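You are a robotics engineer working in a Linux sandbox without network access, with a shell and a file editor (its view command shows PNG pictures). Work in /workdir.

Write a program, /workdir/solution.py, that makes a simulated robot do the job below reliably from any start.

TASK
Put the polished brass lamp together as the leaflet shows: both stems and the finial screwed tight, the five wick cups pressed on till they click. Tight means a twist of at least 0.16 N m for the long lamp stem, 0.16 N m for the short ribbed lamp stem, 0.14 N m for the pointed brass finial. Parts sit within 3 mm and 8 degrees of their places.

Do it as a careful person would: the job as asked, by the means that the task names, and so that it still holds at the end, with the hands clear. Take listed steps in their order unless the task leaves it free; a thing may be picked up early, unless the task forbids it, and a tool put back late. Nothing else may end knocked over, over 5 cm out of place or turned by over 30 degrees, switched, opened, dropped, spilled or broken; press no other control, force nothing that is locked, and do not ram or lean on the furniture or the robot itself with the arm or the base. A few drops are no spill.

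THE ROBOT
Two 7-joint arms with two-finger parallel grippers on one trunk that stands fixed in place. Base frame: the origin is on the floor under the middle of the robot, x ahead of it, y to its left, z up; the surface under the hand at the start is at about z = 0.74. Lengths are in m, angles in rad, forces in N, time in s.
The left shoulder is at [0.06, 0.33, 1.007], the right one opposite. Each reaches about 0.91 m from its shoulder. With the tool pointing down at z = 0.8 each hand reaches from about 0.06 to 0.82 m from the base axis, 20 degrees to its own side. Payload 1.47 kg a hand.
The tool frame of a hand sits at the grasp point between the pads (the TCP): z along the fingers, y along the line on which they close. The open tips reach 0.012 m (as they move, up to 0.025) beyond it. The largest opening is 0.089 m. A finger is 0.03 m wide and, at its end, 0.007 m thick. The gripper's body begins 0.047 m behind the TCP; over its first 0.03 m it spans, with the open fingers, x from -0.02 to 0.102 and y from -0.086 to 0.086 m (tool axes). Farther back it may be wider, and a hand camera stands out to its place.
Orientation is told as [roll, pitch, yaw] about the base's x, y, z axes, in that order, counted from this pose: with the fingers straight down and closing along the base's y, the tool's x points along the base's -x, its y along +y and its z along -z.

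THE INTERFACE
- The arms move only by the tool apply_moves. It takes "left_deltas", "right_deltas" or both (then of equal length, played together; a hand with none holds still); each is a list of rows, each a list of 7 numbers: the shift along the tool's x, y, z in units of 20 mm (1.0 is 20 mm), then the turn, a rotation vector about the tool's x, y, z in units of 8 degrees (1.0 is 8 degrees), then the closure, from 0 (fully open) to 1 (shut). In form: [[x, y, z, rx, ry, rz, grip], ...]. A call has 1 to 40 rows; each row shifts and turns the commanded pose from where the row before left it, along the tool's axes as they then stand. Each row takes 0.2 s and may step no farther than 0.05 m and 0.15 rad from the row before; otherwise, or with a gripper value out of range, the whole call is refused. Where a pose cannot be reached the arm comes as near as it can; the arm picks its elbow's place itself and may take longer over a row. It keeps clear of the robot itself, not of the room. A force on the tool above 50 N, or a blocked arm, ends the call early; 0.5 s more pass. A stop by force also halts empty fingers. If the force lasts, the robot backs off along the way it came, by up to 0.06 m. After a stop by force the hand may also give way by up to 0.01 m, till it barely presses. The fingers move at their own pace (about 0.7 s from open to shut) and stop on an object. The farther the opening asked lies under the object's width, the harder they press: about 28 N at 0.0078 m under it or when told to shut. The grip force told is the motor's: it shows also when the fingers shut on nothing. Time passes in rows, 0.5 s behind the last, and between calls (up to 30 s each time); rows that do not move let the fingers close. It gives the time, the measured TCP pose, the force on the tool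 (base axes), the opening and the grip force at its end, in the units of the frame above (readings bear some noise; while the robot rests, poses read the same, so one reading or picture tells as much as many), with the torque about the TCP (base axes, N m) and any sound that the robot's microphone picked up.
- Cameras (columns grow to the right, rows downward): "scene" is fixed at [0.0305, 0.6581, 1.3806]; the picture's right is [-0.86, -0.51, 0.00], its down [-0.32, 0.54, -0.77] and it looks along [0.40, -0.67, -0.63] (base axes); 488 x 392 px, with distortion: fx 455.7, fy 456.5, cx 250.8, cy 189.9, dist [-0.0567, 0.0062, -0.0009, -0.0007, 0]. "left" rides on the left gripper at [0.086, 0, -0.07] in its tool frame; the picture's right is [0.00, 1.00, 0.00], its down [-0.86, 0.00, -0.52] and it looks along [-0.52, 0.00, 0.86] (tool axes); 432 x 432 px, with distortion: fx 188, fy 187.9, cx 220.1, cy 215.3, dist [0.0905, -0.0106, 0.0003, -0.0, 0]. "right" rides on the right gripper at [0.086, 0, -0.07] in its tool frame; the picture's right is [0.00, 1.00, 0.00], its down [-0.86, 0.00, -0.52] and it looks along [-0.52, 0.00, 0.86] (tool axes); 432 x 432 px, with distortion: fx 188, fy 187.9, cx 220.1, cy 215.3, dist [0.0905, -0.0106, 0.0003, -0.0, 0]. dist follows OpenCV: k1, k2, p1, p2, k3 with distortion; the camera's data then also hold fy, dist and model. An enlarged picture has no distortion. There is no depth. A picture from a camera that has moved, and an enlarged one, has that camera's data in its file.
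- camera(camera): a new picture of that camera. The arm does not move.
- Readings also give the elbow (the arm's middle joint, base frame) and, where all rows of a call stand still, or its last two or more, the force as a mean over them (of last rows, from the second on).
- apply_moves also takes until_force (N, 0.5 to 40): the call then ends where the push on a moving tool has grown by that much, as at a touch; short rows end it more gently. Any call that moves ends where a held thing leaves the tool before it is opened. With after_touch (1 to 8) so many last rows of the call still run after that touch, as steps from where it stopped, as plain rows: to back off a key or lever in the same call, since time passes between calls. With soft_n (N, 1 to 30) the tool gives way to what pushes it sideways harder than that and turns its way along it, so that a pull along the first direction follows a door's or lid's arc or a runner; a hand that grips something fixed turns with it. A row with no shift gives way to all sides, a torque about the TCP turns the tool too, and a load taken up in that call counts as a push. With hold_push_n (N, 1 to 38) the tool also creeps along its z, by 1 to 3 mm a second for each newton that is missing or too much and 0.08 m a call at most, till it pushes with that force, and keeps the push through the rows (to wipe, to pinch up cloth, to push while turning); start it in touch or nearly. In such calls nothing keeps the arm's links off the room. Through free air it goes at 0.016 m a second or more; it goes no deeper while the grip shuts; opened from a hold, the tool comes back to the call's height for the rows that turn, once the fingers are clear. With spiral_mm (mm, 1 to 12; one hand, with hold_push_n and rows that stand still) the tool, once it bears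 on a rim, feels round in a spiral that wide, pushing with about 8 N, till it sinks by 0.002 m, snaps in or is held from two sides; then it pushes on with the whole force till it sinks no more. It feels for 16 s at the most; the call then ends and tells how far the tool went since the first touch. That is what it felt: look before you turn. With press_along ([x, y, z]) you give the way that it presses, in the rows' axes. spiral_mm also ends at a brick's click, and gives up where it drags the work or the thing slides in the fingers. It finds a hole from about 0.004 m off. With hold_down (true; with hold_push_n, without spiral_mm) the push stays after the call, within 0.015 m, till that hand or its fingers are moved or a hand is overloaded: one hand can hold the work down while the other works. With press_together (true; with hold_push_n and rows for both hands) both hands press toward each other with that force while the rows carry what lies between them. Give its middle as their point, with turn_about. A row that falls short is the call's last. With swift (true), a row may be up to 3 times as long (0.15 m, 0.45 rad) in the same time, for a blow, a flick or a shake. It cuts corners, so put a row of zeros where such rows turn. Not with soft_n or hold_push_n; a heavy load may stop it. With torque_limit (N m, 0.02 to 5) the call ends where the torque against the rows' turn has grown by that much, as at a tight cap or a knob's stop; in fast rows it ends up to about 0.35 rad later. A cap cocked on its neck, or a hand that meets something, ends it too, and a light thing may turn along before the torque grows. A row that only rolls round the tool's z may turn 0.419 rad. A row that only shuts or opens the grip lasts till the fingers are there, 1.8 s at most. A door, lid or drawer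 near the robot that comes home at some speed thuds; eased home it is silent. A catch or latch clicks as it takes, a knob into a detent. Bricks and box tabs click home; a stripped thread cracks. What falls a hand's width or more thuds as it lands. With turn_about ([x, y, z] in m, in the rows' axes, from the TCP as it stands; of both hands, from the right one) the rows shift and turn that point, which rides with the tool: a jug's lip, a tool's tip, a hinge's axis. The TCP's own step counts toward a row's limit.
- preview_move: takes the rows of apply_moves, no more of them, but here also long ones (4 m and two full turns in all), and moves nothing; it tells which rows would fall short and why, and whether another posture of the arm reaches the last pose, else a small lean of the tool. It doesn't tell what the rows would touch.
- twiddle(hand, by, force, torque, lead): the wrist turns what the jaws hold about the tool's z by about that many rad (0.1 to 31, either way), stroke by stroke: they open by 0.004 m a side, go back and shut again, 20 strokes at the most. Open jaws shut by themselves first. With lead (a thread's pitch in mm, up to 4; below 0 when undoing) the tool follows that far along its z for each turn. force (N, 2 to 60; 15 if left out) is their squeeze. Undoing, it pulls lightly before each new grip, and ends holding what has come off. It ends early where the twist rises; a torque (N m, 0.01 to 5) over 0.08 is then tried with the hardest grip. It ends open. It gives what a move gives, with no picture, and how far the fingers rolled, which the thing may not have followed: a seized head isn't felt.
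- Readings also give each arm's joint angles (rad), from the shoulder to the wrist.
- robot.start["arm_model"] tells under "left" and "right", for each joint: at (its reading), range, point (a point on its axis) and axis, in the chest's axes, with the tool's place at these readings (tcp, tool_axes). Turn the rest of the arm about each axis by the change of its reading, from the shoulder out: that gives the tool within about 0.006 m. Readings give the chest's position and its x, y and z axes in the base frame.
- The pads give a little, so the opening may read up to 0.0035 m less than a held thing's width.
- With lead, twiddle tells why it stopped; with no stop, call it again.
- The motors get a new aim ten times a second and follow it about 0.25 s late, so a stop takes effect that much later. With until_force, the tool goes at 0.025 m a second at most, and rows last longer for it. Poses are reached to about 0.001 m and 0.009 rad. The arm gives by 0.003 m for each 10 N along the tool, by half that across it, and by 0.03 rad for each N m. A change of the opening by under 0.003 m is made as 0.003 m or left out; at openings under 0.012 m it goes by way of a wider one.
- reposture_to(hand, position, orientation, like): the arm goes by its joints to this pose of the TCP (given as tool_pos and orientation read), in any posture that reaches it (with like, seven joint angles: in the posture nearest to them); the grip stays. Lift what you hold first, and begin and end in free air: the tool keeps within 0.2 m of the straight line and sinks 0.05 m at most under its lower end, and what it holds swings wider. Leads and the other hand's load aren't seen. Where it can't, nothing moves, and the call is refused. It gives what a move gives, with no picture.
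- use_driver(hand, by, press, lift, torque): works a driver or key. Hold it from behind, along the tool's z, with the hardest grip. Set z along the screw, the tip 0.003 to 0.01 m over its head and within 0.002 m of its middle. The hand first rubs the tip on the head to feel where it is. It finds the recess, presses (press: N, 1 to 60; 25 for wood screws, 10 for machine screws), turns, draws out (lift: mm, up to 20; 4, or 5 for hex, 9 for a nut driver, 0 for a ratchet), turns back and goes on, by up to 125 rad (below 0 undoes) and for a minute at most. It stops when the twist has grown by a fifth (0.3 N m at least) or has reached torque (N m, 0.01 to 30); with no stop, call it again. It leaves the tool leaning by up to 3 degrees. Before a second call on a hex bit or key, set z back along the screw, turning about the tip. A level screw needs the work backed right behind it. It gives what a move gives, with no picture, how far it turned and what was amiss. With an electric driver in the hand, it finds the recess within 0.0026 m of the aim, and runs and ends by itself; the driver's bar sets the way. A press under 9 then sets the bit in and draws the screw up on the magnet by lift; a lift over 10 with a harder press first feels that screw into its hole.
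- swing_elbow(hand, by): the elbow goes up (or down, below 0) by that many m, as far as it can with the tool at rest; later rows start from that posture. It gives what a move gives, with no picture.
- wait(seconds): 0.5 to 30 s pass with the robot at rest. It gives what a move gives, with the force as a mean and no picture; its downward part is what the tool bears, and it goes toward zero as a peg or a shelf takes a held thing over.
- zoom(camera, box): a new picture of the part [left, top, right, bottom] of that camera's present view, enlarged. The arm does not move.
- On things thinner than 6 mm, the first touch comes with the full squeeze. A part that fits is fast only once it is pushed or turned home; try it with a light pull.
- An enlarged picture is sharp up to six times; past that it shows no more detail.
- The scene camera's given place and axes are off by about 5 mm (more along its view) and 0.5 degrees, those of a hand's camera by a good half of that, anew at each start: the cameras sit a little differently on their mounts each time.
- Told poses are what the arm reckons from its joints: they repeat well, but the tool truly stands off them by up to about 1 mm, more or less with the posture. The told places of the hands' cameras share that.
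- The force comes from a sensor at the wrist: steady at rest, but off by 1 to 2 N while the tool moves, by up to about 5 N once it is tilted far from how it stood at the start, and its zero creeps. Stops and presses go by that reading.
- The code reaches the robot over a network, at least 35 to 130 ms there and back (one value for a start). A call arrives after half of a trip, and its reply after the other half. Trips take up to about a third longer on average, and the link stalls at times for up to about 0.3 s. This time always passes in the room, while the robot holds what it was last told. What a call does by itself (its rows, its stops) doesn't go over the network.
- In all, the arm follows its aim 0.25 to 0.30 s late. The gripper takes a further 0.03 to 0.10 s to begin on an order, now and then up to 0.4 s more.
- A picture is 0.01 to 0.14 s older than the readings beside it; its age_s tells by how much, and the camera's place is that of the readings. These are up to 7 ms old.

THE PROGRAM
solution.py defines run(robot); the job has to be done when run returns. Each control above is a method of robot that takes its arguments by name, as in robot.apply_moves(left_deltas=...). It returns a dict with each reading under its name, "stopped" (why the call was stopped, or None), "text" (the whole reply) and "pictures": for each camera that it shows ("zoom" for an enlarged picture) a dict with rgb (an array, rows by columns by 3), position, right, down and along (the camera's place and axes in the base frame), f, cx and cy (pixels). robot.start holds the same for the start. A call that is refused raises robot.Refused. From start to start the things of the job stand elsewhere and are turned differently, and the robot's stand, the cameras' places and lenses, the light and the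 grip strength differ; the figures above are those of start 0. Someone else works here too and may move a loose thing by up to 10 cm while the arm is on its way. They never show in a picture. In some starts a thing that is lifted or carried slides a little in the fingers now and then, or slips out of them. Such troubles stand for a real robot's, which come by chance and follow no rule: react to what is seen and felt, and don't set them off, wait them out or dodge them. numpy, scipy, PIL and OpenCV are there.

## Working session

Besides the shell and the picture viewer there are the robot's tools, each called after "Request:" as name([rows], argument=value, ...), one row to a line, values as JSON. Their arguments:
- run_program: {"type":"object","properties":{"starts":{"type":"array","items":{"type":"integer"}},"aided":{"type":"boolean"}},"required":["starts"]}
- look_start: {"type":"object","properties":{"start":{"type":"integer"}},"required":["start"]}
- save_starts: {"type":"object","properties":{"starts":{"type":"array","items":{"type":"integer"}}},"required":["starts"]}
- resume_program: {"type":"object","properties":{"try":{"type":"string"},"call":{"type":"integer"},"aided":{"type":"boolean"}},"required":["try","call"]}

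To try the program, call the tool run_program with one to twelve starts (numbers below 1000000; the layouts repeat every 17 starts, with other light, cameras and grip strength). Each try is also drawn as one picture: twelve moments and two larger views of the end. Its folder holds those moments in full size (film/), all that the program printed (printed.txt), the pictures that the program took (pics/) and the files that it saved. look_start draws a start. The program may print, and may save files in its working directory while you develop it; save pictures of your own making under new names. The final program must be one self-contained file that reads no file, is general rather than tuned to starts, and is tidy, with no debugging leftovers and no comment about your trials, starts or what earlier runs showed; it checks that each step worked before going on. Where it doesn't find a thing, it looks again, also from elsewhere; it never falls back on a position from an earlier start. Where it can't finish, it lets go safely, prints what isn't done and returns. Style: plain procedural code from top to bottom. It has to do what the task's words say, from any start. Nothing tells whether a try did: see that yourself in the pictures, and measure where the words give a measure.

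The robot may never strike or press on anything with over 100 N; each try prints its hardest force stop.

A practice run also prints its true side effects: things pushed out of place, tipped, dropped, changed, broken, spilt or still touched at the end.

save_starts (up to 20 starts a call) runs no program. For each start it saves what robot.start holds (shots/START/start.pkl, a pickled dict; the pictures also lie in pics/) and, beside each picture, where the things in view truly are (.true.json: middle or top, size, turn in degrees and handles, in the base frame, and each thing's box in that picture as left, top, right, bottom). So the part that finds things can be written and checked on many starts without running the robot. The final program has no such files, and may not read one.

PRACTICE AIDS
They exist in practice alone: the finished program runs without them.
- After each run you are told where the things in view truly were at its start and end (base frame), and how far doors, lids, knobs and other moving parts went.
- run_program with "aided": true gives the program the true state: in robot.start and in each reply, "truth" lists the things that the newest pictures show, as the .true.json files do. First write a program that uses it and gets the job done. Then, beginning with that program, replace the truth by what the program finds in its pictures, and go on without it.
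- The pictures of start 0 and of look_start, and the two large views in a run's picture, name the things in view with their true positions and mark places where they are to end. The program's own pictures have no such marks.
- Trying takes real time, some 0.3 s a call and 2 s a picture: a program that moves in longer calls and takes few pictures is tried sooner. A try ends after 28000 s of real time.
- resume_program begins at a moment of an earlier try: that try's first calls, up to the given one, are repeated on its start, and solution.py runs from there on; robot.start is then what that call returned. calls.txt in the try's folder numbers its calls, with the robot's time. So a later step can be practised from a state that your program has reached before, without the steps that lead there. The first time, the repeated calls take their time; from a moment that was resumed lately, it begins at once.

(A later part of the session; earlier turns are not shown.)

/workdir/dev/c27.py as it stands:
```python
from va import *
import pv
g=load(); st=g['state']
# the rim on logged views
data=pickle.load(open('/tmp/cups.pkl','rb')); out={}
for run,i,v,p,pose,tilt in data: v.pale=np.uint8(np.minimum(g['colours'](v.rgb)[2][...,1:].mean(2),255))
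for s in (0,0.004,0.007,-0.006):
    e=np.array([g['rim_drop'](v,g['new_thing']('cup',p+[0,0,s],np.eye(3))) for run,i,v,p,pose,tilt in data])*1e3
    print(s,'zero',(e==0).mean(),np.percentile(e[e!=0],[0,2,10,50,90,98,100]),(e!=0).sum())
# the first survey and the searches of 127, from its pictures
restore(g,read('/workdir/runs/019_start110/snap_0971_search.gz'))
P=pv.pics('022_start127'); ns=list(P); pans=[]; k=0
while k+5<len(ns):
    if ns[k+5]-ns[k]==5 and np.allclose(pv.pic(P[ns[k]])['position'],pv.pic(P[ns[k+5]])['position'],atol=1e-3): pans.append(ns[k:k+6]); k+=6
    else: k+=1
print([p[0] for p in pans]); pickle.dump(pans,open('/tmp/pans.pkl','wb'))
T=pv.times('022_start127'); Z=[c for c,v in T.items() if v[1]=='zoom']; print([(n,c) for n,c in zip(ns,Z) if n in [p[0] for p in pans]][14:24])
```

```bash
cd /workdir/dev; cat s6_work.py
```

```text
# ---------------------------------------------------------------- picking and setting down

# For a grip from above: the height of the finger tips over the part's base, and its width there.
TOP_GRIP = {"dish": (0.006, 0.024), "bead": (0.003, 0.0315), "long": (0.062, 0.028), "ring": (0.012, 0.025),
            "short": (0.017, 0.028), "cup": (0.012, 0.035), "bowl": (0.009, 0.024), "finial": (0.014, 0.027)}
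WAIST_WIDTH = {"long": 0.0295, "short": 0.028, "finial": 0.027, "cup": 0.035, "bead": 0.0315}
BACK_OFF = 0.09
LAMP_ZONE = 0.165


def is_upright(thing):
    return tilt_of(thing) < (0.45 if thing.kind in ("dish", "bowl", "ring") else 0.3)


def new_grasp(side, height, width, slant=0.0, flip=1, depth=0.0, aside=0.0, cost=0.0, endwise=False):
    """The fingers close to this width at this height of the part's axis, and their tips reach depth beyond it.

    The tool is slanted from the axis towards the side, with its camera towards the part's top or, flipped,
    away from it. Endwise, the fingers close along the axis instead of across it.
    """
    return Record(side=side, height=height, width=width, slant=slant, flip=flip, depth=depth, aside=aside, cost=cost,
                  endwise=endwise)


def grasp_pose(thing, grasp):
    axis = thing.R[:, 2]
    side = grasp.side - (grasp.side @ axis) * axis
    side /= norm(side)
    z = -axis * np.cos(grasp.slant) - side * np.sin(grasp.slant)
    x = (axis * np.sin(grasp.slant) - side * np.cos(grasp.slant)) * grasp.flip
    if grasp.endwise:
        x = np.cross(z, x)
    contact = thing.p + grasp.height * axis - grasp.aside * x
    return contact - (tip_reach(grasp.width) - grasp.depth) * z, np.column_stack([x, np.cross(z, x), z])


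def top_grasps(thing):
    return [new_grasp(heading(yaw), *TOP_GRIP[thing.kind]) for yaw in np.arange(24) * np.pi / 12]


def waist_grasps(kind, side, slant, flip=1, cost=0.0):
    """Deep grips in the middle of the pads cost the least."""
    return [new_grasp(side, WAIST[kind], WAIST_WIDTH[kind], slant, flip, depth, aside,
                      cost + (0.012 - depth) * 250 + abs(aside) * 60 + (depth < 0.006))
            for depth in (0.012, 0.01, 0.0085, 0.007, 0.005, 0.0035) for aside in (0.0, 0.003, 0.006, -0.004)]


def all_grasps(thing):
    """Every way to take a part up in order to move it."""
    kind, tilt = thing.kind, tilt_of(thing)
    around = [heading(yaw) for yaw in np.arange(16) * np.pi / 8]
    if is_upright(thing) and kind in WAIST:
        return top_grasps(thing) + [grasp for side in around for slant in (0.1, 0.25, 0.4, 0.6, 0.8)
                                    for grasp in waist_grasps(kind, side, slant)]
    if is_upright(thing):
        height, width = TOP_GRIP[kind]
        return top_grasps(thing) + [new_grasp(side, height + 0.013 * slant, width, slant, cost=3 * slant)
                                    for side in around for slant in (0.2, 0.35)]
    if kind not in WAIST:
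        return []
    if tilt > 2.6:
        return [new_grasp(side, 0.001, OUTLINES[kind][0][1] / 500, np.pi - 0.6, 1, 0.004, 0.004) for side in around]
    leans = [(lean, 1) for lean in (0.6, 0.52, 0.44, 0.35, 0.26, 0.13, 0.0, -0.3, -0.6)]
    leans += [(lean, -1) for lean in (0.0, -0.3, 0.3, 0.6, 0.9)]
    grasps, length = [], OUTLINES[kind][-1][0] / 1000
    for roll in (0.0, 0.2, -0.2, 0.4, -0.4, 0.6, -0.6):
        side = rot(thing.R[:, 2] * roll) @ UP
        for lean, flip in leans:
            grasps += waist_grasps(kind, side, tilt - lean, flip, 4 * abs(roll))
            if kind == "long":
                grasps.append(new_grasp(side, 0.088, 0.0098, tilt - lean, flip, 0.004, cost=9 + abs(roll)))
        if kind in ("short", "finial") and abs(tilt - np.pi / 2) < 0.2:
            grasps += [new_grasp(side, length / 2, length, tilt, flip, depth, cost=6 + abs(roll), endwise=True)
                       for flip in (1, -1) for depth in (0.008, 0.005)]
    return grasps


def clear_grasps(thing, grasps):
    """Those grasps for which there is room, each with its pose and opening, the best first."""
    tree, skins, clear, taken = obstacles(thing), {}, [], {}
    for grasp in sorted(grasps, key=lambda grasp: grasp.cost):
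        way = (*grasp.side, grasp.slant, grasp.flip, grasp.height)
        if taken.get(way, 0) >= 3:
            continue
        grasp.pose = grasp_pose(thing, grasp)
        for spare, fine in ((0.014, 0.0), (0.008, 1.0)):
            grasp.opening = grasp.width + spare
            for width in (grasp.opening, grasp.width):
                if width not in skins:
                    skins[width] = gripper_skin(width)
            room = room_at(grasp.pose, skins[grasp.width], tree)
            for back in (0.0, 0.012, 0.025, 0.045, 0.07):
                if room > 0.0025:
                    room = min(room, room_at(backed_off(grasp.pose, back), skins[grasp.opening], tree))
            if room > 0.0025:
                grasp.cost += fine + 300 * max(0.012 - room, 0)
                clear.append(grasp)
                taken[way] = taken.get(way, 0) + 1
                break
    return sorted(clear, key=lambda grasp: grasp.cost)


def plan_pick(hand, grasp, tree):
    """The joint angles after the part is lifted, or None if the hand can't get there."""
    above = backed_off(grasp.pose, BACK_OFF)
    if not within_reach(hand, grasp.pose):
        return None
    found = route(hand, reading(hand, "joint angles"), pose_of(hand), above, gripper_skin(grasp.opening), tree)
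    if found and follows(hand, found[1], line(above, grasp.pose)[1:], tree) is not None:
        return found[1]
    return None


def look_closely(hand, thing):
    """Refits a part from close by, and makes sure that nothing has been put beside it."""
    view = close_up(hand, thing, 0.045)
    spread = [0.008, 0.008, 0.0003, 0.015, 0.015, 0.04]
    again = fit(thing, [view], LEVEL if thing.level else spread, 0.0002)
    again = fit(again, [view], LEVEL if thing.level else spread, 0.0002, 0.002)
    note('close', mm(middle_of(again) - middle_of(thing)), 'ax', norm(again.R[:, 2] - thing.R[:, 2]), 'm', again.match, again.seen, 'abs', absence(again, [view]), err(again))
    others = [other for other in state.loose if other is not thing]
    if again.match < 0.6 or again.seen < 0.025 or absence(again, [view]) > 0.12:
        state.loose = others
        raise Retry(f"the {thing.kind} is not where it was", thing.p)
    state.loose = others + [again]
    strange = (view.label == BRASS) & ~cover(view, state.loose + [state.lamp], 0.005)
    strange = overhead(view, strange, state.table_height + 0.02) & state.table
    if cv2.distanceTransform(strange, cv2.DIST_L2, 5).max() * MAP_CELL > 0.008 and not state.warned:
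        state.warned = True
        raise Retry(f"something new lies beside the {thing.kind}", thing.p)
    state.warned = False
    return again


def pick(hand, thing, grasp):
    """Takes the part and lifts it. Tells whether the arm could get there."""
    note('PICK', hand, thing.kind, middle_of(thing), 't', tilt_of(thing), *([] if grasp.slant == 0 else ['s', grasp.slant, grasp.flip, 'd', grasp.depth, grasp.aside]))
    take_turn(hand)
    set_opening(hand, grasp.opening)
    if travel(hand, [backed_off(grasp.pose, BACK_OFF)], [grasp.pose]) is None:
        return False
    pause(hand, 1)
    before, thing = middle_of(thing), look_closely(hand, thing)
    poses = [grasp_pose(thing, grasp), (grasp.pose[0] + (middle_of(thing) - before) * [1, 1, 0], grasp.pose[1])]
    skin, tree = gripper_skin(grasp.opening), obstacles(thing)
    pose = next((pose for pose in poses if room_at(pose, skin, tree, -0.001) > 0.001), None)
    if pose is None:
        raise Retry(f"there is no room for that grip on the {thing.kind}")
    near = backed_off(pose, min(max((corners_of(thing) - pose[0]) @ -pose[1][:, 2]) + 0.03, 0.045))
    touched = glide(hand, near, until_force=6)
    if not touched:
        settle(hand, near, 0.001)
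        touched = glide(hand, pose, until_force=6)
    if not touched:
        settle(hand, pose)
    held = in_tool(pose_of(hand), thing)
    if (pose[0] - pose_of(hand)[0]) @ pose[1][:, 2] > 0.003:
        trouble = "met something above"
    else:
        set_opening(hand, 0)
        pause(hand, 1)
        held = in_tool(pose_of(hand), thing)
        held.p[1] -= (held.p + grasp.height * held.R[:, 2])[1]
        trouble = "missed" if abs(opening_of(hand) + 0.001 - grasp.width) > 0.004 else None
        note('gripped', mm(opening_of(hand)), 'TOUCHED' * touched, mm((pose_of(hand)[0] - pose[0]) @ pose[1]), reading(hand, 'wrist_force'))
    state.loose = [other for other in state.loose if other is not thing]
    if not trouble:
        gripped = in_world(hand, held)
        view = close_up(hand, gripped, 0.012)
        note('absence', absence(gripped, [view]), err(gripped))
        trouble = "took a poor hold of" if absence(gripped, [view]) > 0.25 else None
    if trouble:
        set_opening(hand, grasp.opening)
        glide(hand, backed_off(pose, BACK_OFF), step=0.02)
        raise Retry(f"the fingers {trouble} the {thing.kind}", thing.p)
    held.width, held.grasp = opening_of(hand), grasp
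    state.held[hand] = held
    glide(hand, backed_off(pose, 0.02), step=0.007)
    glide(hand, backed_off(pose, BACK_OFF), step=0.02)
    return True


def rim_drop(view, cup):
    """How far an upright cup has slid down, told by its rim, which shows even in front of other brass.

    The rim is paler than the outer wall on the camera's side, and than the inner wall on the far side.
    """
    drops = np.arange(-0.008, 0.012, 0.0005)
    middles = cup.p + (CUP_HEIGHT - drops)[:, None, None] * UP
    towards = np.arctan2(*(view.place - cup.p)[1::-1])
    contrasts = []
    for side, radii in ((0, (0.0172, 0.019)), (np.pi, (0.0174, 0.0156))):
        arc = np.array([heading(towards + side + angle) for angle in np.linspace(-0.8, 0.8, 25)])
        rim, wall = (sample(view.pale, project(view, middles + radius * arc)[0], 1, True) for radius in radii)
        contrasts.append(np.clip(np.log(rim / wall), -0.4, 0.4).mean(1))
    score = np.min(contrasts, axis=0) + np.mean(contrasts, axis=0)
    drop = drops[score.argmax()]
    return drop if score.max() > 0.25 and abs(drop) > 0.0022 else 0.0


def look_at_load(hand):
    """Measures how the part now sits between the fingers; a tilt is only believed if it is plain to see."""
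    held, pose = state.held[hand], pose_of(hand)
    view = close_up(hand, in_world(hand, held), 0.014)
    if held.kind == "cup" and tilt_of(in_world(hand, held)) < 0.1:
        held = state.held[hand] = copy_of(held, p=held.p - rim_drop(view, in_world(hand, held)) * UP @ pose[1])
        note('rim drop', mm(held.p), err(in_world(hand, held)))
    spin = 0.05 if held.kind in ("ring", "bowl") else 0.003
    fits = []
    for slid, spread in ((0.0, [0.0004, 0.0003, 0.002, 0.003, 0.004 + 0.02 * held.grasp.slant, spin]),
                         (0.004, [0.004, 0.0005, 0.004, 0.01, 0.2, spin])):
        guess = in_world(hand, held)
        guess.p = guess.p - slid * UP
        fits.append(fit(guess, [view], spread, 0.0004, 0.004, pose[1]))
        for again in fits[-1:]: note('load', mm(in_tool(pose, again).p - held.p), 'ax', in_tool(pose, again).R[:2, 2] - held.R[:2, 2], 'm', again.match, again.seen, 'abs', absence(again, [view]), err(again), 'was', err(in_world(hand, held)))
    firm, loose = fits
    best = loose if firm.match < 0.6 and loose.match > 0.75 and loose.seen > 1.4 * firm.seen else firm
    if best.match > 0.6 and best.seen > 0.025:
        state.held[hand] = in_tool(pose, copy_of(best, sightings=[]))
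    return state.held[hand]


def pose_for(held, p, R):
    """The tool pose that brings a held part to this pose."""
    frame = R @ held.R.T
    return p - frame @ held.p, frame


def resting_frame(held, yaw, tilt=0.0):
    """The part's frame when it stands upright, or lies at this tilt, and the tool is turned to this yaw."""
    R = tool_frame(yaw) @ held.R
    normal = np.cross(UP, R[:, 2])
    return rot(normal / max(norm(normal), 1e-9) * (tilt - np.arctan2(norm(normal), R[2, 2]))) @ R


def reaches_lamp(hand, kind):
    top = state.lamp.p + UP * (SEATS[kind] + TOP_GRIP[kind][0] + 0.05)
    return within_reach(hand, (top, FINGERS_DOWN))


def free_spots(thing, upright, takers=HANDS):
    """Flat places clear of the lamp, the edges and other parts, from which the thing can be taken to the lamp."""
    radius = radius_of(thing) if upright else thing.shape.middle[2]
    size = int(2 * (radius + 0.01) / MAP_CELL)
    flat = ndimage.maximum_filter(state.floor, size) == ndimage.minimum_filter(state.floor, size)
    inside = ndimage.distance_transform_edt(np.pad(state.table, 1))[1:-1, 1:-1] * MAP_CELL
    spots = cell_points(0.0)
    spots[..., 2] = state.floor
    chosen = (flat & (inside > radius + 0.045) & (ndimage.maximum_filter(state.bank, 90) == 0))[::12, ::12]
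    spots = spots[::12, ::12][chosen]
    gap = obstacles(thing).query(spots + 0.012 * UP)[0] - radius
    hands = [hand for hand in takers if reaches_lamp(hand, thing.kind)] or HANDS
    costs = []
    for spot, room in zip(spots, gap):
        far = norm((spot - state.lamp.p)[:2])
        easy = any(SIDE[hand] * spot[1] > -0.12 and within_reach(hand, (spot + 0.24 * UP, FINGERS_DOWN))
                   and within_reach(hand, (spot * [0.9, 1, 1] + 0.03 * UP, FINGERS_DOWN)) for hand in hands)
        if room > 0.035 and far > LAMP_ZONE + 0.015 + max(radius - 0.02, 0) and spot[0] > 0.24 and easy:
            costs.append((norm(spot - thing.p) + 0.7 * far + 3 * max(0.06 - room, 0), tuple(spot)))
    return [np.array(spot) for _, spot in sorted(costs)]


def resting_pose(held, spot, R):
    corners = held.shape.points @ R.T
    middle = R @ held.shape.middle
    return pose_for(held, spot - middle * [1, 1, 0] - corners[:, 2].min() * UP, R)


def can_be_stood_up(thing, tree):
    grasp = new_grasp(UP, WAIST[thing.kind], WAIST_WIDTH[thing.kind], tilt_of(thing) - 0.5, 1, 0.006, 0.003)
    poses = [backed_off(grasp_pose(thing, grasp), back) for back in (0, 0.045, BACK_OFF)]
    skin = gripper_skin(grasp.width + 0.03)
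    return (any(all(within_reach(hand, pose) for pose in poses) for hand in HANDS)
            and all(room_at(pose, skin, tree) > 0.012 for pose in poses))


def placed_at(held, pose):
    return copy_of(held, p=pose[0] + pose[1] @ held.p, R=pose[1] @ held.R)


def plan_set_down(hand, joints, start, held, tilt, spots, without=None):
    """Yields ways in which the hand can set the part down on one of the spots and get away again."""
    loaded, opened, tries = gripper_skin(held.width, held), gripper_skin(held.width + 0.013), 0
    shoulder, tree = state.arms[hand].points[0], obstacles(without)
    frames = [resting_frame(held, yaw, tilt) for yaw in np.arange(16) * np.pi / 8]
    for spot in [spot for spot in spots if SIDE[hand] * spot[1] > -0.14][:70]:
        outward = (spot - shoulder) / norm(spot - shoulder)
        poses = sorted((resting_pose(held, spot, R) for R in frames),
                       key=lambda pose: 0.1 * norm(rotvec(pose[1].T @ start[1])) + abs(pose[1][:, 2] @ outward - 0.6))
        poses = (pose for pose in poses if within_reach(hand, pose)
                 and all(room_at(backed_off(pose, back), opened, tree, most=0.01) >= 0.01 for back in (0, 0.035, 0.07))
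                 and (not tilt or can_be_stood_up(placed_at(held, pose), tree)))
        for pose in islice(poses, 5):
            tries += 1
            if tries > 30:
                return
            above, away = raised(pose, 0.035), backed_off(pose, 0.07)
            found = route(hand, joints, start, above, loaded, tree, low=True)
            after = follows(hand, found[1], line(above, pose)[1:] + line(pose, away)[1:], tree) if found else None
            if after is not None and way_out(hand, after, away, opened, obstacles(without, [placed_at(held, pose)])):
                yield Record(spot=spot, legs=found[0], pose=pose)


def set_down(hand, tilt, spots):
    """Stands the part in the hand on one of the spots, or lays it there at this tilt. Tells whether one was found."""
    held = look_at_load(hand)
    plans = plan_set_down(hand, reading(hand, "joint angles"), pose_of(hand), held, tilt, spots)
    plan = next((plan for plan in plans
                 if previewed(hand, preview_poses(hand, plan.legs, [plan.pose, backed_off(plan.pose, 0.07)]))), None)
    if plan is None:
        return False
    note('SET DOWN', plan.spot, split_frame(plan.pose[1]), tilt)
    go(hand, plan.legs)
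    pause(hand, 1)
    held = look_at_load(hand)
    pose = resting_pose(held, plan.spot, resting_frame(held, split_frame(plan.pose[1])[0], tilt))
    settle(hand, raised(pose, 0.012), 0.002)
    glide(hand, raised(pose, -0.012), until_force=3)
    note('down', bool(state.reading['stopped']), mm(pose_of(hand)[0] - pose[0]))
    thing = in_world(hand, held)
    if not tilt:
        thing = copy_of(new_thing(held.kind, np.append(thing.p[:2], plan.spot[2]), rot(UP * yaw_of(thing))), level=True)
    state.loose.append(thing)
    let_go(hand, 0.07)
    if tilt:
        search(middle_of(thing))
    return True


def let_go(hand, back, width=None):
    state.held[hand] = None
    set_opening(hand, (width or opening_of(hand)) + 0.013)
    pose = pose_of(hand)
    glide(hand, backed_off(pose, min(back, 0.022)), step=0.01)
    if back > 0.025:
        glide(hand, backed_off(pose, back))


def hands_for(thing):
    return sorted(HANDS, key=lambda hand: -SIDE[hand] * thing.p[1] + 0.05 * state.parked[hand])


def shift(thing, takers=HANDS):
    """Moves a part to a free spot and stands it up there, or, failing that, lays it down there for a better grip."""
    tree = obstacles()
    grasps = clear_grasps(thing, all_grasps(thing))
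    for tilt in (0.0, min(tilt_of(thing), 1.6))[:2 - is_upright(thing)]:
        spots = free_spots(thing, not tilt, takers)
        suited = [grasp for grasp in grasps if tilt or (grasp.flip > 0 and grasp.slant < 1.35)]
        suited.sort(key=lambda grasp: grasp.cost + (abs(grasp.slant - tilt) if tilt else 2 * grasp.slant))
        failures = []
        for grasp, hand in [(grasp, hand) for grasp in suited for hand in hands_for(thing) if spots]:
            held = copy_of(in_tool(grasp.pose, thing), width=grasp.width)
            way = (hand, *grasp.side, round(grasp.slant, 1), grasp.flip, grasp.height)
            if (way in failures or not within_reach(hand, backed_off(grasp.pose, BACK_OFF))
                    or lowest_point(held, resting_frame(held, 0.0, tilt)) < 0.0005):
                continue
            joints = plan_pick(hand, grasp, tree)
            start = backed_off(grasp.pose, BACK_OFF)
            if (joints is not None and next(plan_set_down(hand, joints, start, held, tilt, spots, thing), None)
                    and pick(hand, thing, grasp)):
                if not set_down(hand, tilt, spots):
                    raise Retry(f"no place was found for the {thing.kind}")
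                return True
            failures.append(way)
    return False


def lowest_point(held, R):
    """How far the gripper stays above the surface on which the held part stands in this frame."""
    p, frame = resting_pose(held, np.zeros(3), R)
    skin = gripper_skin(held.width)
    return (skin.points @ frame[2] - skin.padding).min() + p[2]
```

```bash
cd /workdir/dev; cat s3_find.py s5_look.py
```

```text
# ---------------------------------------------------------------- finding the parts

FREE = [0.008, 0.008, 0.008, 0.3, 0.3, 0.3]
LEVEL = [0.008, 0.008, 0.0002, 0.002, 0.002, 0.3]
# Where along its axis a part is thickest.
WAIST = {"long": 0.039, "short": 0.028, "finial": 0.0235, "cup": 0.02, "bead": 0.01}
THICKNESS = {"foot": 0.066, "dish": 0.062, "bowl": 0.036}
# A part that rolls off the near edge of the table ends on the robot's base, or sinks into the gap before it.
GAP_DEPTH = 0.012
# A camera is trusted up to this many times its height away.
FLATTEST_SIGHT = 1.7


def overhead(view, image, height):
    """Lays a mask of the picture out on the map, as if all that it shows lay at this height."""
    cells = np.column_stack([[0, MAP_CELL, 0], [MAP_CELL, 0, 0], np.append(MAP_CORNER, height) - view.place])
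    flat = cv2.warpPerspective(image.astype(np.uint8), view.matrix @ cells, MAP_SIZE[::-1],
                               flags=cv2.INTER_NEAREST | cv2.WARP_INVERSE_MAP)
    steep = np.zeros(MAP_SIZE, np.uint8)
    row, column = to_cells(view.place)
    cv2.circle(steep, (int(column), int(row)), int(FLATTEST_SIGHT * (view.place[2] - height) / MAP_CELL), 1, -1)
    return flat & steep


def disc(radius):
    size = 2 * int(round(radius / MAP_CELL)) + 1
    return cv2.getStructuringElement(cv2.MORPH_ELLIPSE, (size, size))


def largest_patch(mask):
    patches = ndimage.label(mask)[0]
    return (patches == np.bincount(patches[patches > 0], minlength=2).argmax()) & (patches > 0)


def map_ground(views):
    """Maps the bare table, the felt board, and whatever else stands there, such as the leaflet."""
    top = state.table_height + BOARD_THICKNESS
    felt = sum(overhead(view, view.felt & ~view.hidden, top) for view in views)
    wood = sum(overhead(view, view.wood & ~view.hidden, state.table_height) for view in views)
    felt = largest_patch(cv2.morphologyEx(np.uint8(felt > 2 * wood), cv2.MORPH_OPEN, disc(0.004)))
    board = np.zeros(MAP_SIZE, np.uint8)
    if felt.any():
        cv2.fillConvexPoly(board, np.int32(cv2.boxPoints(cv2.minAreaRect(cv2.findNonZero(np.uint8(felt)))).round()), 1)
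    brass = sum(overhead(view, (view.label == BRASS) | view.glare, state.table_height) for view in views)
    looks = sum(overhead(view, ~view.hidden, state.table_height) for view in views)
    bare = cv2.morphologyEx(np.uint8(wood > 0.3 * (looks - brass)), cv2.MORPH_OPEN, disc(0.004)) | board
    bare = largest_patch(cv2.morphologyEx(bare, cv2.MORPH_CLOSE, disc(0.006)))
    gaps, count = ndimage.label(cv2.morphologyEx(np.uint8(~bare), cv2.MORPH_OPEN, disc(0.02)))
    other = (ndimage.mean(brass > 0.5 * looks, gaps, np.arange(count + 1)) < 0.4)[gaps] & (gaps > 0)
    other = cv2.morphologyEx(np.uint8(other), cv2.MORPH_CLOSE, disc(0.03)) > 0
    state.table = ~other
    # What is neither table, board nor brass counts as a steep bank that rises away from the robot.
    other[:to_cells([0.4, 0])[0]] = False
    behind = np.cumsum(np.cumsum(other, axis=0) > 0, axis=0) * MAP_CELL
    bank = np.where(behind > 0, np.minimum(0.004 + 1.8 * behind, 0.28), 0)
    state.table &= behind == 0
    set_ground(state.table_height + BOARD_THICKNESS * board, bank)


def set_ground(floor, bank):
    state.floor, state.bank = floor, bank
    state.ground = np.maximum(ndimage.maximum_filter(floor, 3), state.table_height + ndimage.maximum_filter(bank, 7))
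    state.wide_ground = ndimage.maximum_filter(state.ground, int(2 * LINK_RADIUS / MAP_CELL))


def cover(view, things, margin=0.002):
    """The pixels that these things take up."""
    taken = np.zeros(view.label.shape, np.uint8)
    for thing in things:
        mask, corner = draw(view, thing)[:2]
        window(taken, mask, corner)[...] |= mask
    size = 2 * int(margin * view.f / (view.place[2] - state.table_height) + 1) + 1
    return cv2.dilate(taken, np.ones((size, size), np.uint8)) > 0


def explained(thing, views):
    """The area of brass, not yet taken, that a thing accounts for, less a fine for background inside it."""
    shifts = {id(sighting.view): sighting.shift for sighting in getattr(thing, "sightings", [])}
    area = 0.0
    for view in views:
        mask, corner = draw(view, thing, shifts.get(id(view), 0.0))[:2]
        area += float((window(view.worth, mask, corner) * mask).sum()) * (project(view, thing.p)[1] / view.f) ** 2
    return area


def guesses(kind, point, views):
    """The likeliest ways in which a part of this kind could rest with a thick place of it above the point."""
    turns = np.arange(6) * FIFTH / 6 if kind in ("ring", "bowl") else [0]
    ways = [(0, [0], turns, 2)]
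    if kind in ("cup", "bead"):
        ways.append((LYING_TILT[kind], [WAIST[kind]], np.arange(16) * np.pi / 8, 6 if kind == "cup" else 3))
    elif kind in WAIST:
        ways.append((LYING_TILT[kind], np.array([1, 0.6, 0.2]) * WAIST[kind], np.arange(16) * np.pi / 8, 4))
    if kind in ("cup", "dish", "bowl", "ring"):
        ways.append((np.pi, [0], turns, 1))
    for tilt, heights, turns, count in ways:
        frames = [rot(UP * angle) @ rot([0, tilt, 0]) for angle in turns]
        things = [new_thing(kind, point - height * R[:, 2], R) for R in frames for height in heights]
        for thing in things:
            thing.p[2] += state.floor[to_cells(point)] - corners_of(thing)[:, 2].min()
        yield from sorted(things, key=lambda thing: -explained(thing, views))[:count]


def levels_near(point, reach):
    """The height of the table, of the board, or both, as they occur within reach of the point."""
    floors = state.floor[to_cells(point + circle(0, reach * 1000, 12))] - state.floor.min()
    return state.table_height + np.unique(floors)


def sinkage(thing):
    """How far a part reaches below the lowest ground that may bear it."""
    middle = middle_of(thing)
    ground = levels_near(middle, thing.shape.middle[2] + 0.015)[0]
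    return ground - GAP_DEPTH * (not state.table[to_cells(middle - [0.005, 0, 0])]) - corners_of(thing)[:, 2].min()


def plausibility(thing):
    """Parts seldom lie upside down, and they neither float over the ground nor sink into it."""
    rests = sinkage(thing) < 0.006 and corners_of(thing)[:, 2].min() < levels_near(middle_of(thing), 0.006)[-1] + 0.006
    return (1 if thing.R[2, 2] > -0.7 else 0.9) * (1 if rests else 0.8)


def recognise(point, thickness, views, kinds, slack):
    """The part that best accounts for the brass around the point, or None."""
    views = [view for view in views if in_sight(view, point)
             and norm((view.place - point)[:2]) < FLATTEST_SIGHT * (view.place - point)[2]]
    views = sorted(views, key=lambda view: norm(view.place - point))[:5]
    best = None
    for kind in kinds if views else []:
        if not 0.45 < thickness / THICKNESS.get(kind, 0.015) < 2.2:
            continue
        for guess in guesses(kind, point, views[:3]):
            thing = fit(guess, views, FREE, slack, reach=0.008)
            if thing.match < 0.4 or thing.seen < 0.04:
                continue
            thing = fit(thing, views, FREE, slack, reach=0.003)
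            sunk = min(sinkage(thing), state.table_height - corners_of(thing)[:, 2].min()) > 0.003 + 2 * slack
            thing.area = explained(thing, views) * thing.match * plausibility(thing)
            if thing.match > 0.65 and not sunk and thing.area > (best.area if best else 1e-4):
                best = thing
    return best


def settle_level(thing, views, slack):
    """Refits a part that stands flat on the board or the table as standing exactly so."""
    middle = middle_of(thing)
    near_edge = len(levels_near(middle, radius_of(thing) + 0.005)) > 1
    best, least = copy_of(thing, level=False), (0.9 if near_edge else 0.7) * thing.seen
    levels = levels_near(middle, 0.014)
    for level in levels if tilt_of(thing) < 0.3 else []:
        if abs(level - thing.p[2]) < 0.016 / len(levels):
            guess = copy_of(thing, p=np.append(middle[:2], level), R=rot(UP * yaw_of(thing)))
            flat = fit(guess, views, LEVEL, slack, reach=0.003 + abs(level - thing.p[2]) / 2)
            if flat.seen > least:
                best, least = copy_of(flat, level=True), flat.seen
    return best


def find_things(views, known, kinds, slack):
    """Parts of these kinds in the views, beside the known ones. Places of other brass are noted as puzzles."""
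    found, state.puzzles, tried = [], [], np.zeros(MAP_SIZE, np.uint8)
    height = state.table_height + 0.02
    table_and_base = np.maximum.accumulate(state.table[::-1])[::-1]
    region = table_and_base if state.surveyed else state.table
    for view in views:
        view.taken = cover(view, known)
    while True:
        votes, looks = 0, 0
        for view in views:
            brass = ((view.label == BRASS) | view.glare) & ~view.taken & ~view.hidden
            view.worth = brass.astype(np.int8) - 2 * (view.label == BACKGROUND).astype(np.int8)
            votes = votes + overhead(view, brass, height)
            looks = looks + overhead(view, ~view.hidden & ~view.taken, height)
        unexplained = (votes > 0.6 * looks) & region & (tried == 0)
        thickness = cv2.distanceTransform(np.uint8(unexplained), cv2.DIST_L2, 5) * MAP_CELL
        if thickness.max() < 0.007:
            return found
        row, column = np.unravel_index(cv2.GaussianBlur(thickness, (0, 0), 1.5).argmax(), MAP_SIZE)
        point = np.append(MAP_CORNER + MAP_CELL * np.array([row, column]), height)
        thing = recognise(point, thickness.max(), views, kinds, slack)
        cv2.circle(tried, (int(column), int(row)), int(thickness.max() / MAP_CELL) + 1, 1, -1)
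        thing = thing and settle_level(fit(thing, views, FREE, slack, reach=0.004), views, slack)
        if thing and thing.match > 0.5:
            found.append(thing)
            for view in views:
                view.taken |= cover(view, [thing], 0.002 + slack)
        elif all(norm(point - other) > 0.06 for other in state.puzzles):
            state.puzzles.append(point)


def calibrate(things, views):
    """Finds how the cameras sit on their mounts, so that all views agree on where the things are."""
    index = {id(view): k for k, view in enumerate(views)}
    sightings = [(k, index[id(s.view)], s.view.axes @ (middle_of(thing) + s.shift - s.view.place))
                 for k, thing in enumerate(things) for s in thing.sightings if s.weight > 40]
    which, where, rays = (np.array(column) for column in zip(*sightings))
    middles = np.array([middle_of(thing) for thing in things])
    flat = [k for k, thing in enumerate(things) if thing.level]
    above_table = np.array([middles[k, 2] - state.table_height for k in flat])

    def misfit(x):
        mounts, table = dict(zip(HANDS, x[:12].reshape(2, 6))), x[12]
        moved, wobble = np.split(x[13:].reshape(-1, 3), [len(things)])
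        places = np.array([view.told_place + mounts[view.hand][:3] @ view.told_axes for view in views]) + wobble
        axes = np.array([rot(mounts[view.hand][3:]).T @ view.told_axes for view in views])
        seen = np.einsum("nij,nj->ni", axes[where], (middles + moved)[which] - places[where])
        off = seen[:, :2] - rays[:, :2] * seen[:, 2:] / rays[:, 2:]
        return np.concatenate([off.ravel() / 0.0003, wobble.ravel() / 0.0005, [table / 0.001],
                               x[:12] / np.tile([0.003, 0.003, 0.006] + [0.006] * 3, 2),
                               ((middles + moved)[flat, 2] - above_table - TABLE_HEIGHT - table) / 0.0004,
                               moved.ravel() / 0.02])

    x = least_squares(misfit, np.zeros(13 + 3 * len(things) + 3 * len(views)), loss="soft_l1", f_scale=2.0,
                      x_scale=0.001).x
    state.mount, state.table_height = dict(zip(HANDS, x[:12].reshape(2, 6))), TABLE_HEIGHT + x[12]
    for view in views:
        aim_view(view)
    note('calib', len(rays), np.sqrt(np.mean(misfit(x)[:2*len(rays)]**2))*0.3, mm(x[:13]))


# ---------------------------------------------------------------- looking

# Places of the left hand from which to survey the table: x, y, z, yaw, lean. The right hand mirrors them.
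STATIONS = [(0.32, 0.31, 1.04, 0.5, 0.0), (0.31, 0.09, 1.04, 0.0, 0.0), (0.54, 0.12, 1.05, 0.2, 0.0),
            (0.47, 0.14, 1.04, np.pi, 0.0), (0.5, 0.32, 1.05, -np.pi / 2, -0.3)]


def zoom(hand, box):
    return state.robot.zoom(camera=hand, box=[float(edge) for edge in box])["pictures"]["zoom"]


def panorama(hand):
    """A sharp, wide view of all that the hand's camera sees beside the fingers."""
    size = state.robot.start["pictures"][hand]["rgb"].shape[1] / 3
    tiles = [zoom(hand, np.array([i, j, i + 1, j + 1]) * size) for j in range(2) for i in range(3)]
    picture = stitch(tiles, 560.0)
    cast = None if state.surveyed else colour_cast(picture["rgb"])
    if cast is not None:
        state.casts[hand].append(cast)
    return make_view(hand, picture, opening_of(hand))


def close_up(hand, thing, margin):
    """An enlarged view of a thing and a margin around it."""
    camera = state.robot.start["pictures"][hand]
    p, R = pose_of(hand)
    seen = ((corners_of(thing) - p) @ R - CAMERA_PLACE) @ CAMERA_AXES.T
    flat = seen[:, :2] / np.maximum(seen[:, 2:], 0.02)
    flat *= 1 + camera["dist"][0] * np.minimum((flat ** 2).sum(1), 2)[:, None]
    pixels, size = flat * camera["f"] + [camera["cx"], camera["cy"]], camera["rgb"].shape[1]
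    half = np.clip(np.ptp(pixels, axis=0).max() / 2 + margin * camera["f"] / seen[:, 2].mean(), size / 12, size / 2)
    centre = np.clip((pixels.min(0) + pixels.max(0)) / 2, half, size - half)
    view = make_view(hand, zoom(hand, [*(centre - half), *(centre + half)]), opening_of(hand))
    if state.held[hand] and thing.kind != state.held[hand].kind:
        hide(view, in_world(hand, state.held[hand]))
    return view


def hide(view, thing):
    view.hidden |= cover(view, [thing], 0.008)
    view.label[view.hidden] = UNKNOWN


def in_world(hand, held):
    p, R = pose_of(hand)
    return copy_of(held, p=p + R @ held.p, R=R @ held.R)


def in_tool(pose, thing):
    return copy_of(thing, p=(thing.p - pose[0]) @ pose[1], R=pose[1].T @ thing.R)


def absence(thing, views):
    """The share of a thing's silhouette, without its outermost millimetre, that shows background.

    Dark pixels tell nothing, as the brass mirrors the black fingers.
    """
    bare, whole = 0, 0
    for view in views:
        mask, corner = draw(view, thing)[:2]
        size = 2 * int(min(0.001 * view.f / project(view, middle_of(thing))[1], 9) + 0.5) + 1
        inner = cv2.erode(mask, cv2.getStructuringElement(cv2.MORPH_ELLIPSE, (size, size))) > 0
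        inner &= ~window(view.hidden, mask, corner) & ~window(view.dark, mask, corner)
        bare += (window(view.label, mask, corner)[inner] == BACKGROUND).sum()
        whole += inner.sum()
    return bare / whole if whole > 50 else 0.0


def survey_views(hand):
    take_turn(hand)
    for x, y, z, yaw, lean in STATIONS:
        goals = [(np.array([x, SIDE[hand] * y, z + more]), tool_frame(SIDE[hand] * (yaw + aside), lean))
                 for more in (0, 0.06) for aside in (0, 0.4, -0.4)]
        if travel(hand, goals) is not None:
            pause(hand, 1)
            yield panorama(hand)


def views_around(hand, place, height, count):
    """Wide views of a place from several sides."""
    take_turn(hand)
    views, yaw = [], split_frame(pose_of(hand)[1])[0]
    way = -np.sign(winding_of(hand)) or 1
    for k in range(count):
        goals = [(np.append(place[:2], state.table_height + height + more) - back * heading(angle), tool_frame(angle))
                 for more, back in ((0, 0.02), (0.07, 0.05), (0, 0.13), (0.16, 0.02))
                 for angle in yaw + way * k * 2 * np.pi / max(count, 3) + np.array([0, 0.5, -0.5])]
        if travel(hand, goals) is not None:
            pause(hand, 1)
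            views.append(panorama(hand))
    return views


def still_needed():
    mounted = [part.kind for part in state.mounted]
    return {kind: count - mounted.count(kind) for kind, count in COUNTS.items() if count > mounted.count(kind)}


def missing():
    loose = [thing.kind for thing in state.loose] + [held.kind for held in state.held.values() if held]
    return [kind for kind, count in still_needed().items() if loose.count(kind) < count]


def keep_best(things):
    """No more parts of a kind than there can be; the earlier ones in the list are preferred."""
    return [thing for kind, count in still_needed().items() for thing in [t for t in things if t.kind == kind][:count]]


def first_survey():
    """Finds the ground and the parts, and on the way how the cameras sit on their mounts."""
    views = [view for hand in HANDS for view in survey_views(hand)]
    map_ground(views)
    plain = find_things(views, [], ["foot", "dish", "bowl", "cup", "bead"], 0.003)
    plain = [thing for thing in plain if thing.level and thing.match > 0.7]
    if len(plain) < 2:
        raise Stuck("the parts were not found")
    calibrate(plain, views)
    map_ground(views)
    things = sorted(find_things(views, [], list(COUNTS), 0.001), key=lambda thing: -thing.match)
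    state.loose = keep_best(things)
    middle = np.mean([thing.p for thing in state.loose], axis=0)
    for hand in HANDS[::-1]:
        views += views_around(hand, np.array([middle[0], middle[1] + SIDE[hand] * 0.08]), 0.18, 3)
    for _ in range(2):
        state.loose = [settle_level(fit(thing, views, FREE, 0.0015, 0.004), views, 0.0015) for thing in state.loose]
        calibrate([thing for thing in state.loose if thing.match > 0.7], views)
    state.loose = [settle_level(fit(thing, views, FREE, reach=0.003), views, 0.0006) for thing in state.loose]
    state.loose = [thing for thing in state.loose if thing.match > 0.6]
    take_stock(views)
    state.surveyed = True


def locate_lamp(views, radius=0.0):
    """Refits the lamp as it now stands, searching within the radius if it isn't where it was."""
    lamp = state.lamp
    turns = (0, -0.25, 0.25, 0.5) if radius and any(part.kind == "ring" for part in state.mounted) else (0,)
    shifts = [np.array([x, y, 0]) for x in np.arange(-3, 4) * 0.035 for y in np.arange(-3, 4) * 0.035]
    for shift in sorted([shift for shift in shifts if norm(shift) <= radius], key=norm):
        best = fit(copy_of(lamp, p=lamp.p + shift), views, [0.03, 0.03] + LEVEL[2:], 0.0003, 0.02 if radius else 0.006)
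        if best.match < 0.8 and absence(best, views) < 0.2:
            turned = [copy_of(best, R=rot(UP * turn * FIFTH) @ best.R) for turn in turns]
            best = max([best] + [fit(guess, views, LEVEL, 0.0003, 0.01) for guess in turned],
                       key=lambda thing: thing.seen * np.exp(-10 * absence(thing, views)))
        best.R = rot(UP * wrap(yaw_of(best) - yaw_of(lamp), FIFTH)) @ lamp.R
        best = fit(best, views, LEVEL, 0.0003, 0.002)
        note('lamp', mm(best.p - lamp.p)[:2], 'yaw', yaw_of(best) - yaw_of(lamp), 'm', best.match, best.seen, 'abs', absence(best, views), err(best))
        if best.match > 0.55 and best.seen > 0.1 and absence(best, views) < 0.08:
            state.lamp = copy_of(best, p=np.append(best.p[:2], lamp.p[2]), R=rot(UP * yaw_of(best)), sightings=[])
            return True
    return False


def take_stock(views):
    """Brings the list of loose parts up to date with what the views show."""
    if not views:
        return
    if state.lamp:
        locate_lamp(views, 0.13 if absence(state.lamp, views) > 0.1 else 0.01)
    kept = [thing for thing in state.loose if absence(thing, views) < 0.2]
    found = find_things(views, kept + [state.lamp] * bool(state.lamp), list(still_needed()), 0.001)
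    seen = [thing for thing in kept if any(in_sight(view, middle_of(thing)) for view in views)]
    unseen = [thing for thing in kept if all(thing is not other for other in seen)]
    # Where there are too many of a kind, one of them has been mistaken.
    kinds, needed = [thing.kind for thing in seen + found], still_needed()
    state.puzzles += [middle_of(thing) for thing in found + seen if kinds.count(thing.kind) > needed[thing.kind]]
    state.loose = [copy_of(thing, sightings=[]) for thing in keep_best(seen + found + unseen)]
    for foot in [thing for thing in state.loose if thing.kind == "foot" and thing.level]:
        state.loose = [thing for thing in state.loose if thing is not foot]
        state.lamp, state.mounted = foot, [new_thing("foot", np.zeros(3), np.eye(3))]
    note('stock', [(t.kind, middle_of(t), round(np.degrees(tilt_of(t))), t.level, t.match) for t in (found if len(kept) < 14 else state.loose)], 'missing', missing())


def look_afresh(place, height, count):
    """Forgets what was thought to be at the place, and takes stock around it."""
    hand = HANDS[bool(place[1] < 0)]
    if abs(place[1]) < 0.1 and not all(state.parked.values()):
        hand = HANDS[state.parked["left"]]
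    views = views_around(hand, place, height, count) or views_around(HANDS[hand == "left"], place, height, count)
    if views:
        state.loose = [thing for thing in state.loose if norm((middle_of(thing) - place)[:2]) > 0.015]
        take_stock(views)


def search(place):
    """Looks again around the place, then all over the table and at brass that is still not accounted for."""
    if not state.surveyed:
        return
    if place is not None:
        look_afresh(place, 0.24, 2)
    for hand in sorted(HANDS, key=lambda hand: state.parked[hand]):
        if missing():
            take_stock(list(survey_views(hand)))
            for spot in state.puzzles[:4]:
                if missing():
                    look_afresh(spot, 0.17, 3)
```

```bash
cd /workdir/dev; sed -i 's/^g=load(); st=g\[.state.\]$/g=load(); st=g["state"]; st.shapes=g["SHAPES"]/' c27.py; timeout 500 python3 c27.py 2>&1 | tail -20; cat pv.py; cat va.py
```

```text
0 zero 0.995475113122172 [11.5 11.5 11.5 11.5 11.5 11.5 11.5] 1
0.004 zero 0.06334841628959276 [2.5 3.  3.5 4.5 5.5 6.  6. ] 207
0.007 zero 0.06334841628959276 [5.5 6.  6.5 7.5 8.5 9.  9. ] 207
-0.006 zero 0.06334841628959276 [-7.5 -7.  -6.5 -5.5 -4.5 -4.   5.5] 207
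[21, 32, 43, 54, 70, 80, 91, 102, 113, 124, 134, 144, 160, 180, 824, 833, 843, 853, 863, 873, 883, 897, 906, 916, 926, 937, 1050, 1059, 1069, 1079, 1089, 1104, 1113, 1123, 1133, 1143, 1153, 1162, 1172, 1182, 1192, 1207, 1216, 1226, 1236, 1246, 1256, 1265, 1275, 1285, 1295, 1310, 1319, 1329, 1339, 1349, 1359, 1368, 1378, 1388, 1398, 1412, 1422, 1432, 1442, 1452, 1462, 1471, 1481, 1491, 1501, 1515, 1524, 1535, 1545, 1555, 1565, 1574, 1584, 1594, 1604, 1618, 1627, 1637, 1647, 1658, 1668, 1677, 1687, 1697, 1707, 1721, 1730, 1740, 1750, 1760]
[(824, 772), (833, 781), (843, 791), (853, 800), (863, 810), (873, 820), (883, 830), (897, 844), (906, 853), (916, 863)]
"""Pictures of a run that has no call log."""
import json,glob,re,cv2,numpy as np
def pics(run):
    out={}
    for f in glob.glob(f'/workdir/runs/{run}/pics/*_zoom.json'): out[int(re.search(r'(\d+)_zoom',f)[1])]=f
    return dict(sorted(out.items()))
def pic(f):
    d=json.load(open(f)); d['rgb']=cv2.imread(f[:-4]+'png')[...,::-1]; return d
def times(run):
    return {int(l.split()[0]):(float(l.split()[1]),l.split()[3]) for l in open(f'/workdir/runs/{run}/calls.txt') if l[0].isdigit()}
"""viewat(run, call): the view of a logged zoom, with the state of the last snapshot before it."""
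from mock import *
from replay import *
import glob
NAMES={'wide drip dish':'dish','brass bead':'bead','five-armed lamp ring':'ring','five-lipped oil bowl':'bowl','long lamp stem':'long','short ribbed lamp stem':'short','small wick cup':'cup','pointed brass finial':'finial','brass lamp foot':'foot'}
def viewsat(g,run,want):
    out={}; last=None
    snaps=sorted(glob.glob(f'/workdir/runs/{run}/snap_*.gz'))
    restore(g,read([s for s in snaps if int(s.split('snap_')[1][:4])<=min(want)][-1]))
    truth=None
    for i,(n,k,q) in enumerate(calls(run)):
        if 'left_tool_pos' in q: last=q
        truth=q.get('truth') or truth
        if i in want:
            pic=unpack(q)['pictures']['zoom']; h=k['camera']
            v=g['make_view'](h,pic,last[h+'_grip_width']); v.rgb=pic['rgb']; v.truth=truth; v.reading=last; out[i]=v
        if i>=max(want): return out
def overlay(g,v,things,size=380,margin=12):
    px=g['project'](v,g['corners_of'](things[0]))[0]; c=(px.min(0)+px.max(0))/2; half=np.ptp(px,axis=0).max()/2+margin
    s=size/(2*half); M=np.array([[s,0,size/2-s*c[0]],[0,s,size/2-s*c[1]]])
    im=cv2.warpAffine(np.ascontiguousarray(v.rgb[...,::-1]),M,(size,size),flags=cv2.INTER_CUBIC)
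    im=np.uint8(255*(im/255.)**0.75)
    for t,col in zip(things,[(255,255,0),(0,255,0),(255,0,255)]):
        for p in g['rim_of'](v,t,0.0)[1]: cv2.circle(im,tuple(int(x) for x in M@[*p,1]),1,col,-1)
    return im
def sheet(ims,n=4):
    ims=ims+[np.zeros_like(ims[0])]*(-len(ims)%n); cv2.imwrite('/tmp/m.png',np.vstack([np.hstack(ims[i:i+n]) for i in range(0,len(ims),n)]))
def true_thing(g,v,kind,near=None):
    ts=[t for t in v.truth if NAMES.get(t['name'])==kind]
    t=min(ts,key=lambda t:np.linalg.norm(np.array(t['centre'])-(near if near is not None else v.place)))
    return t
```

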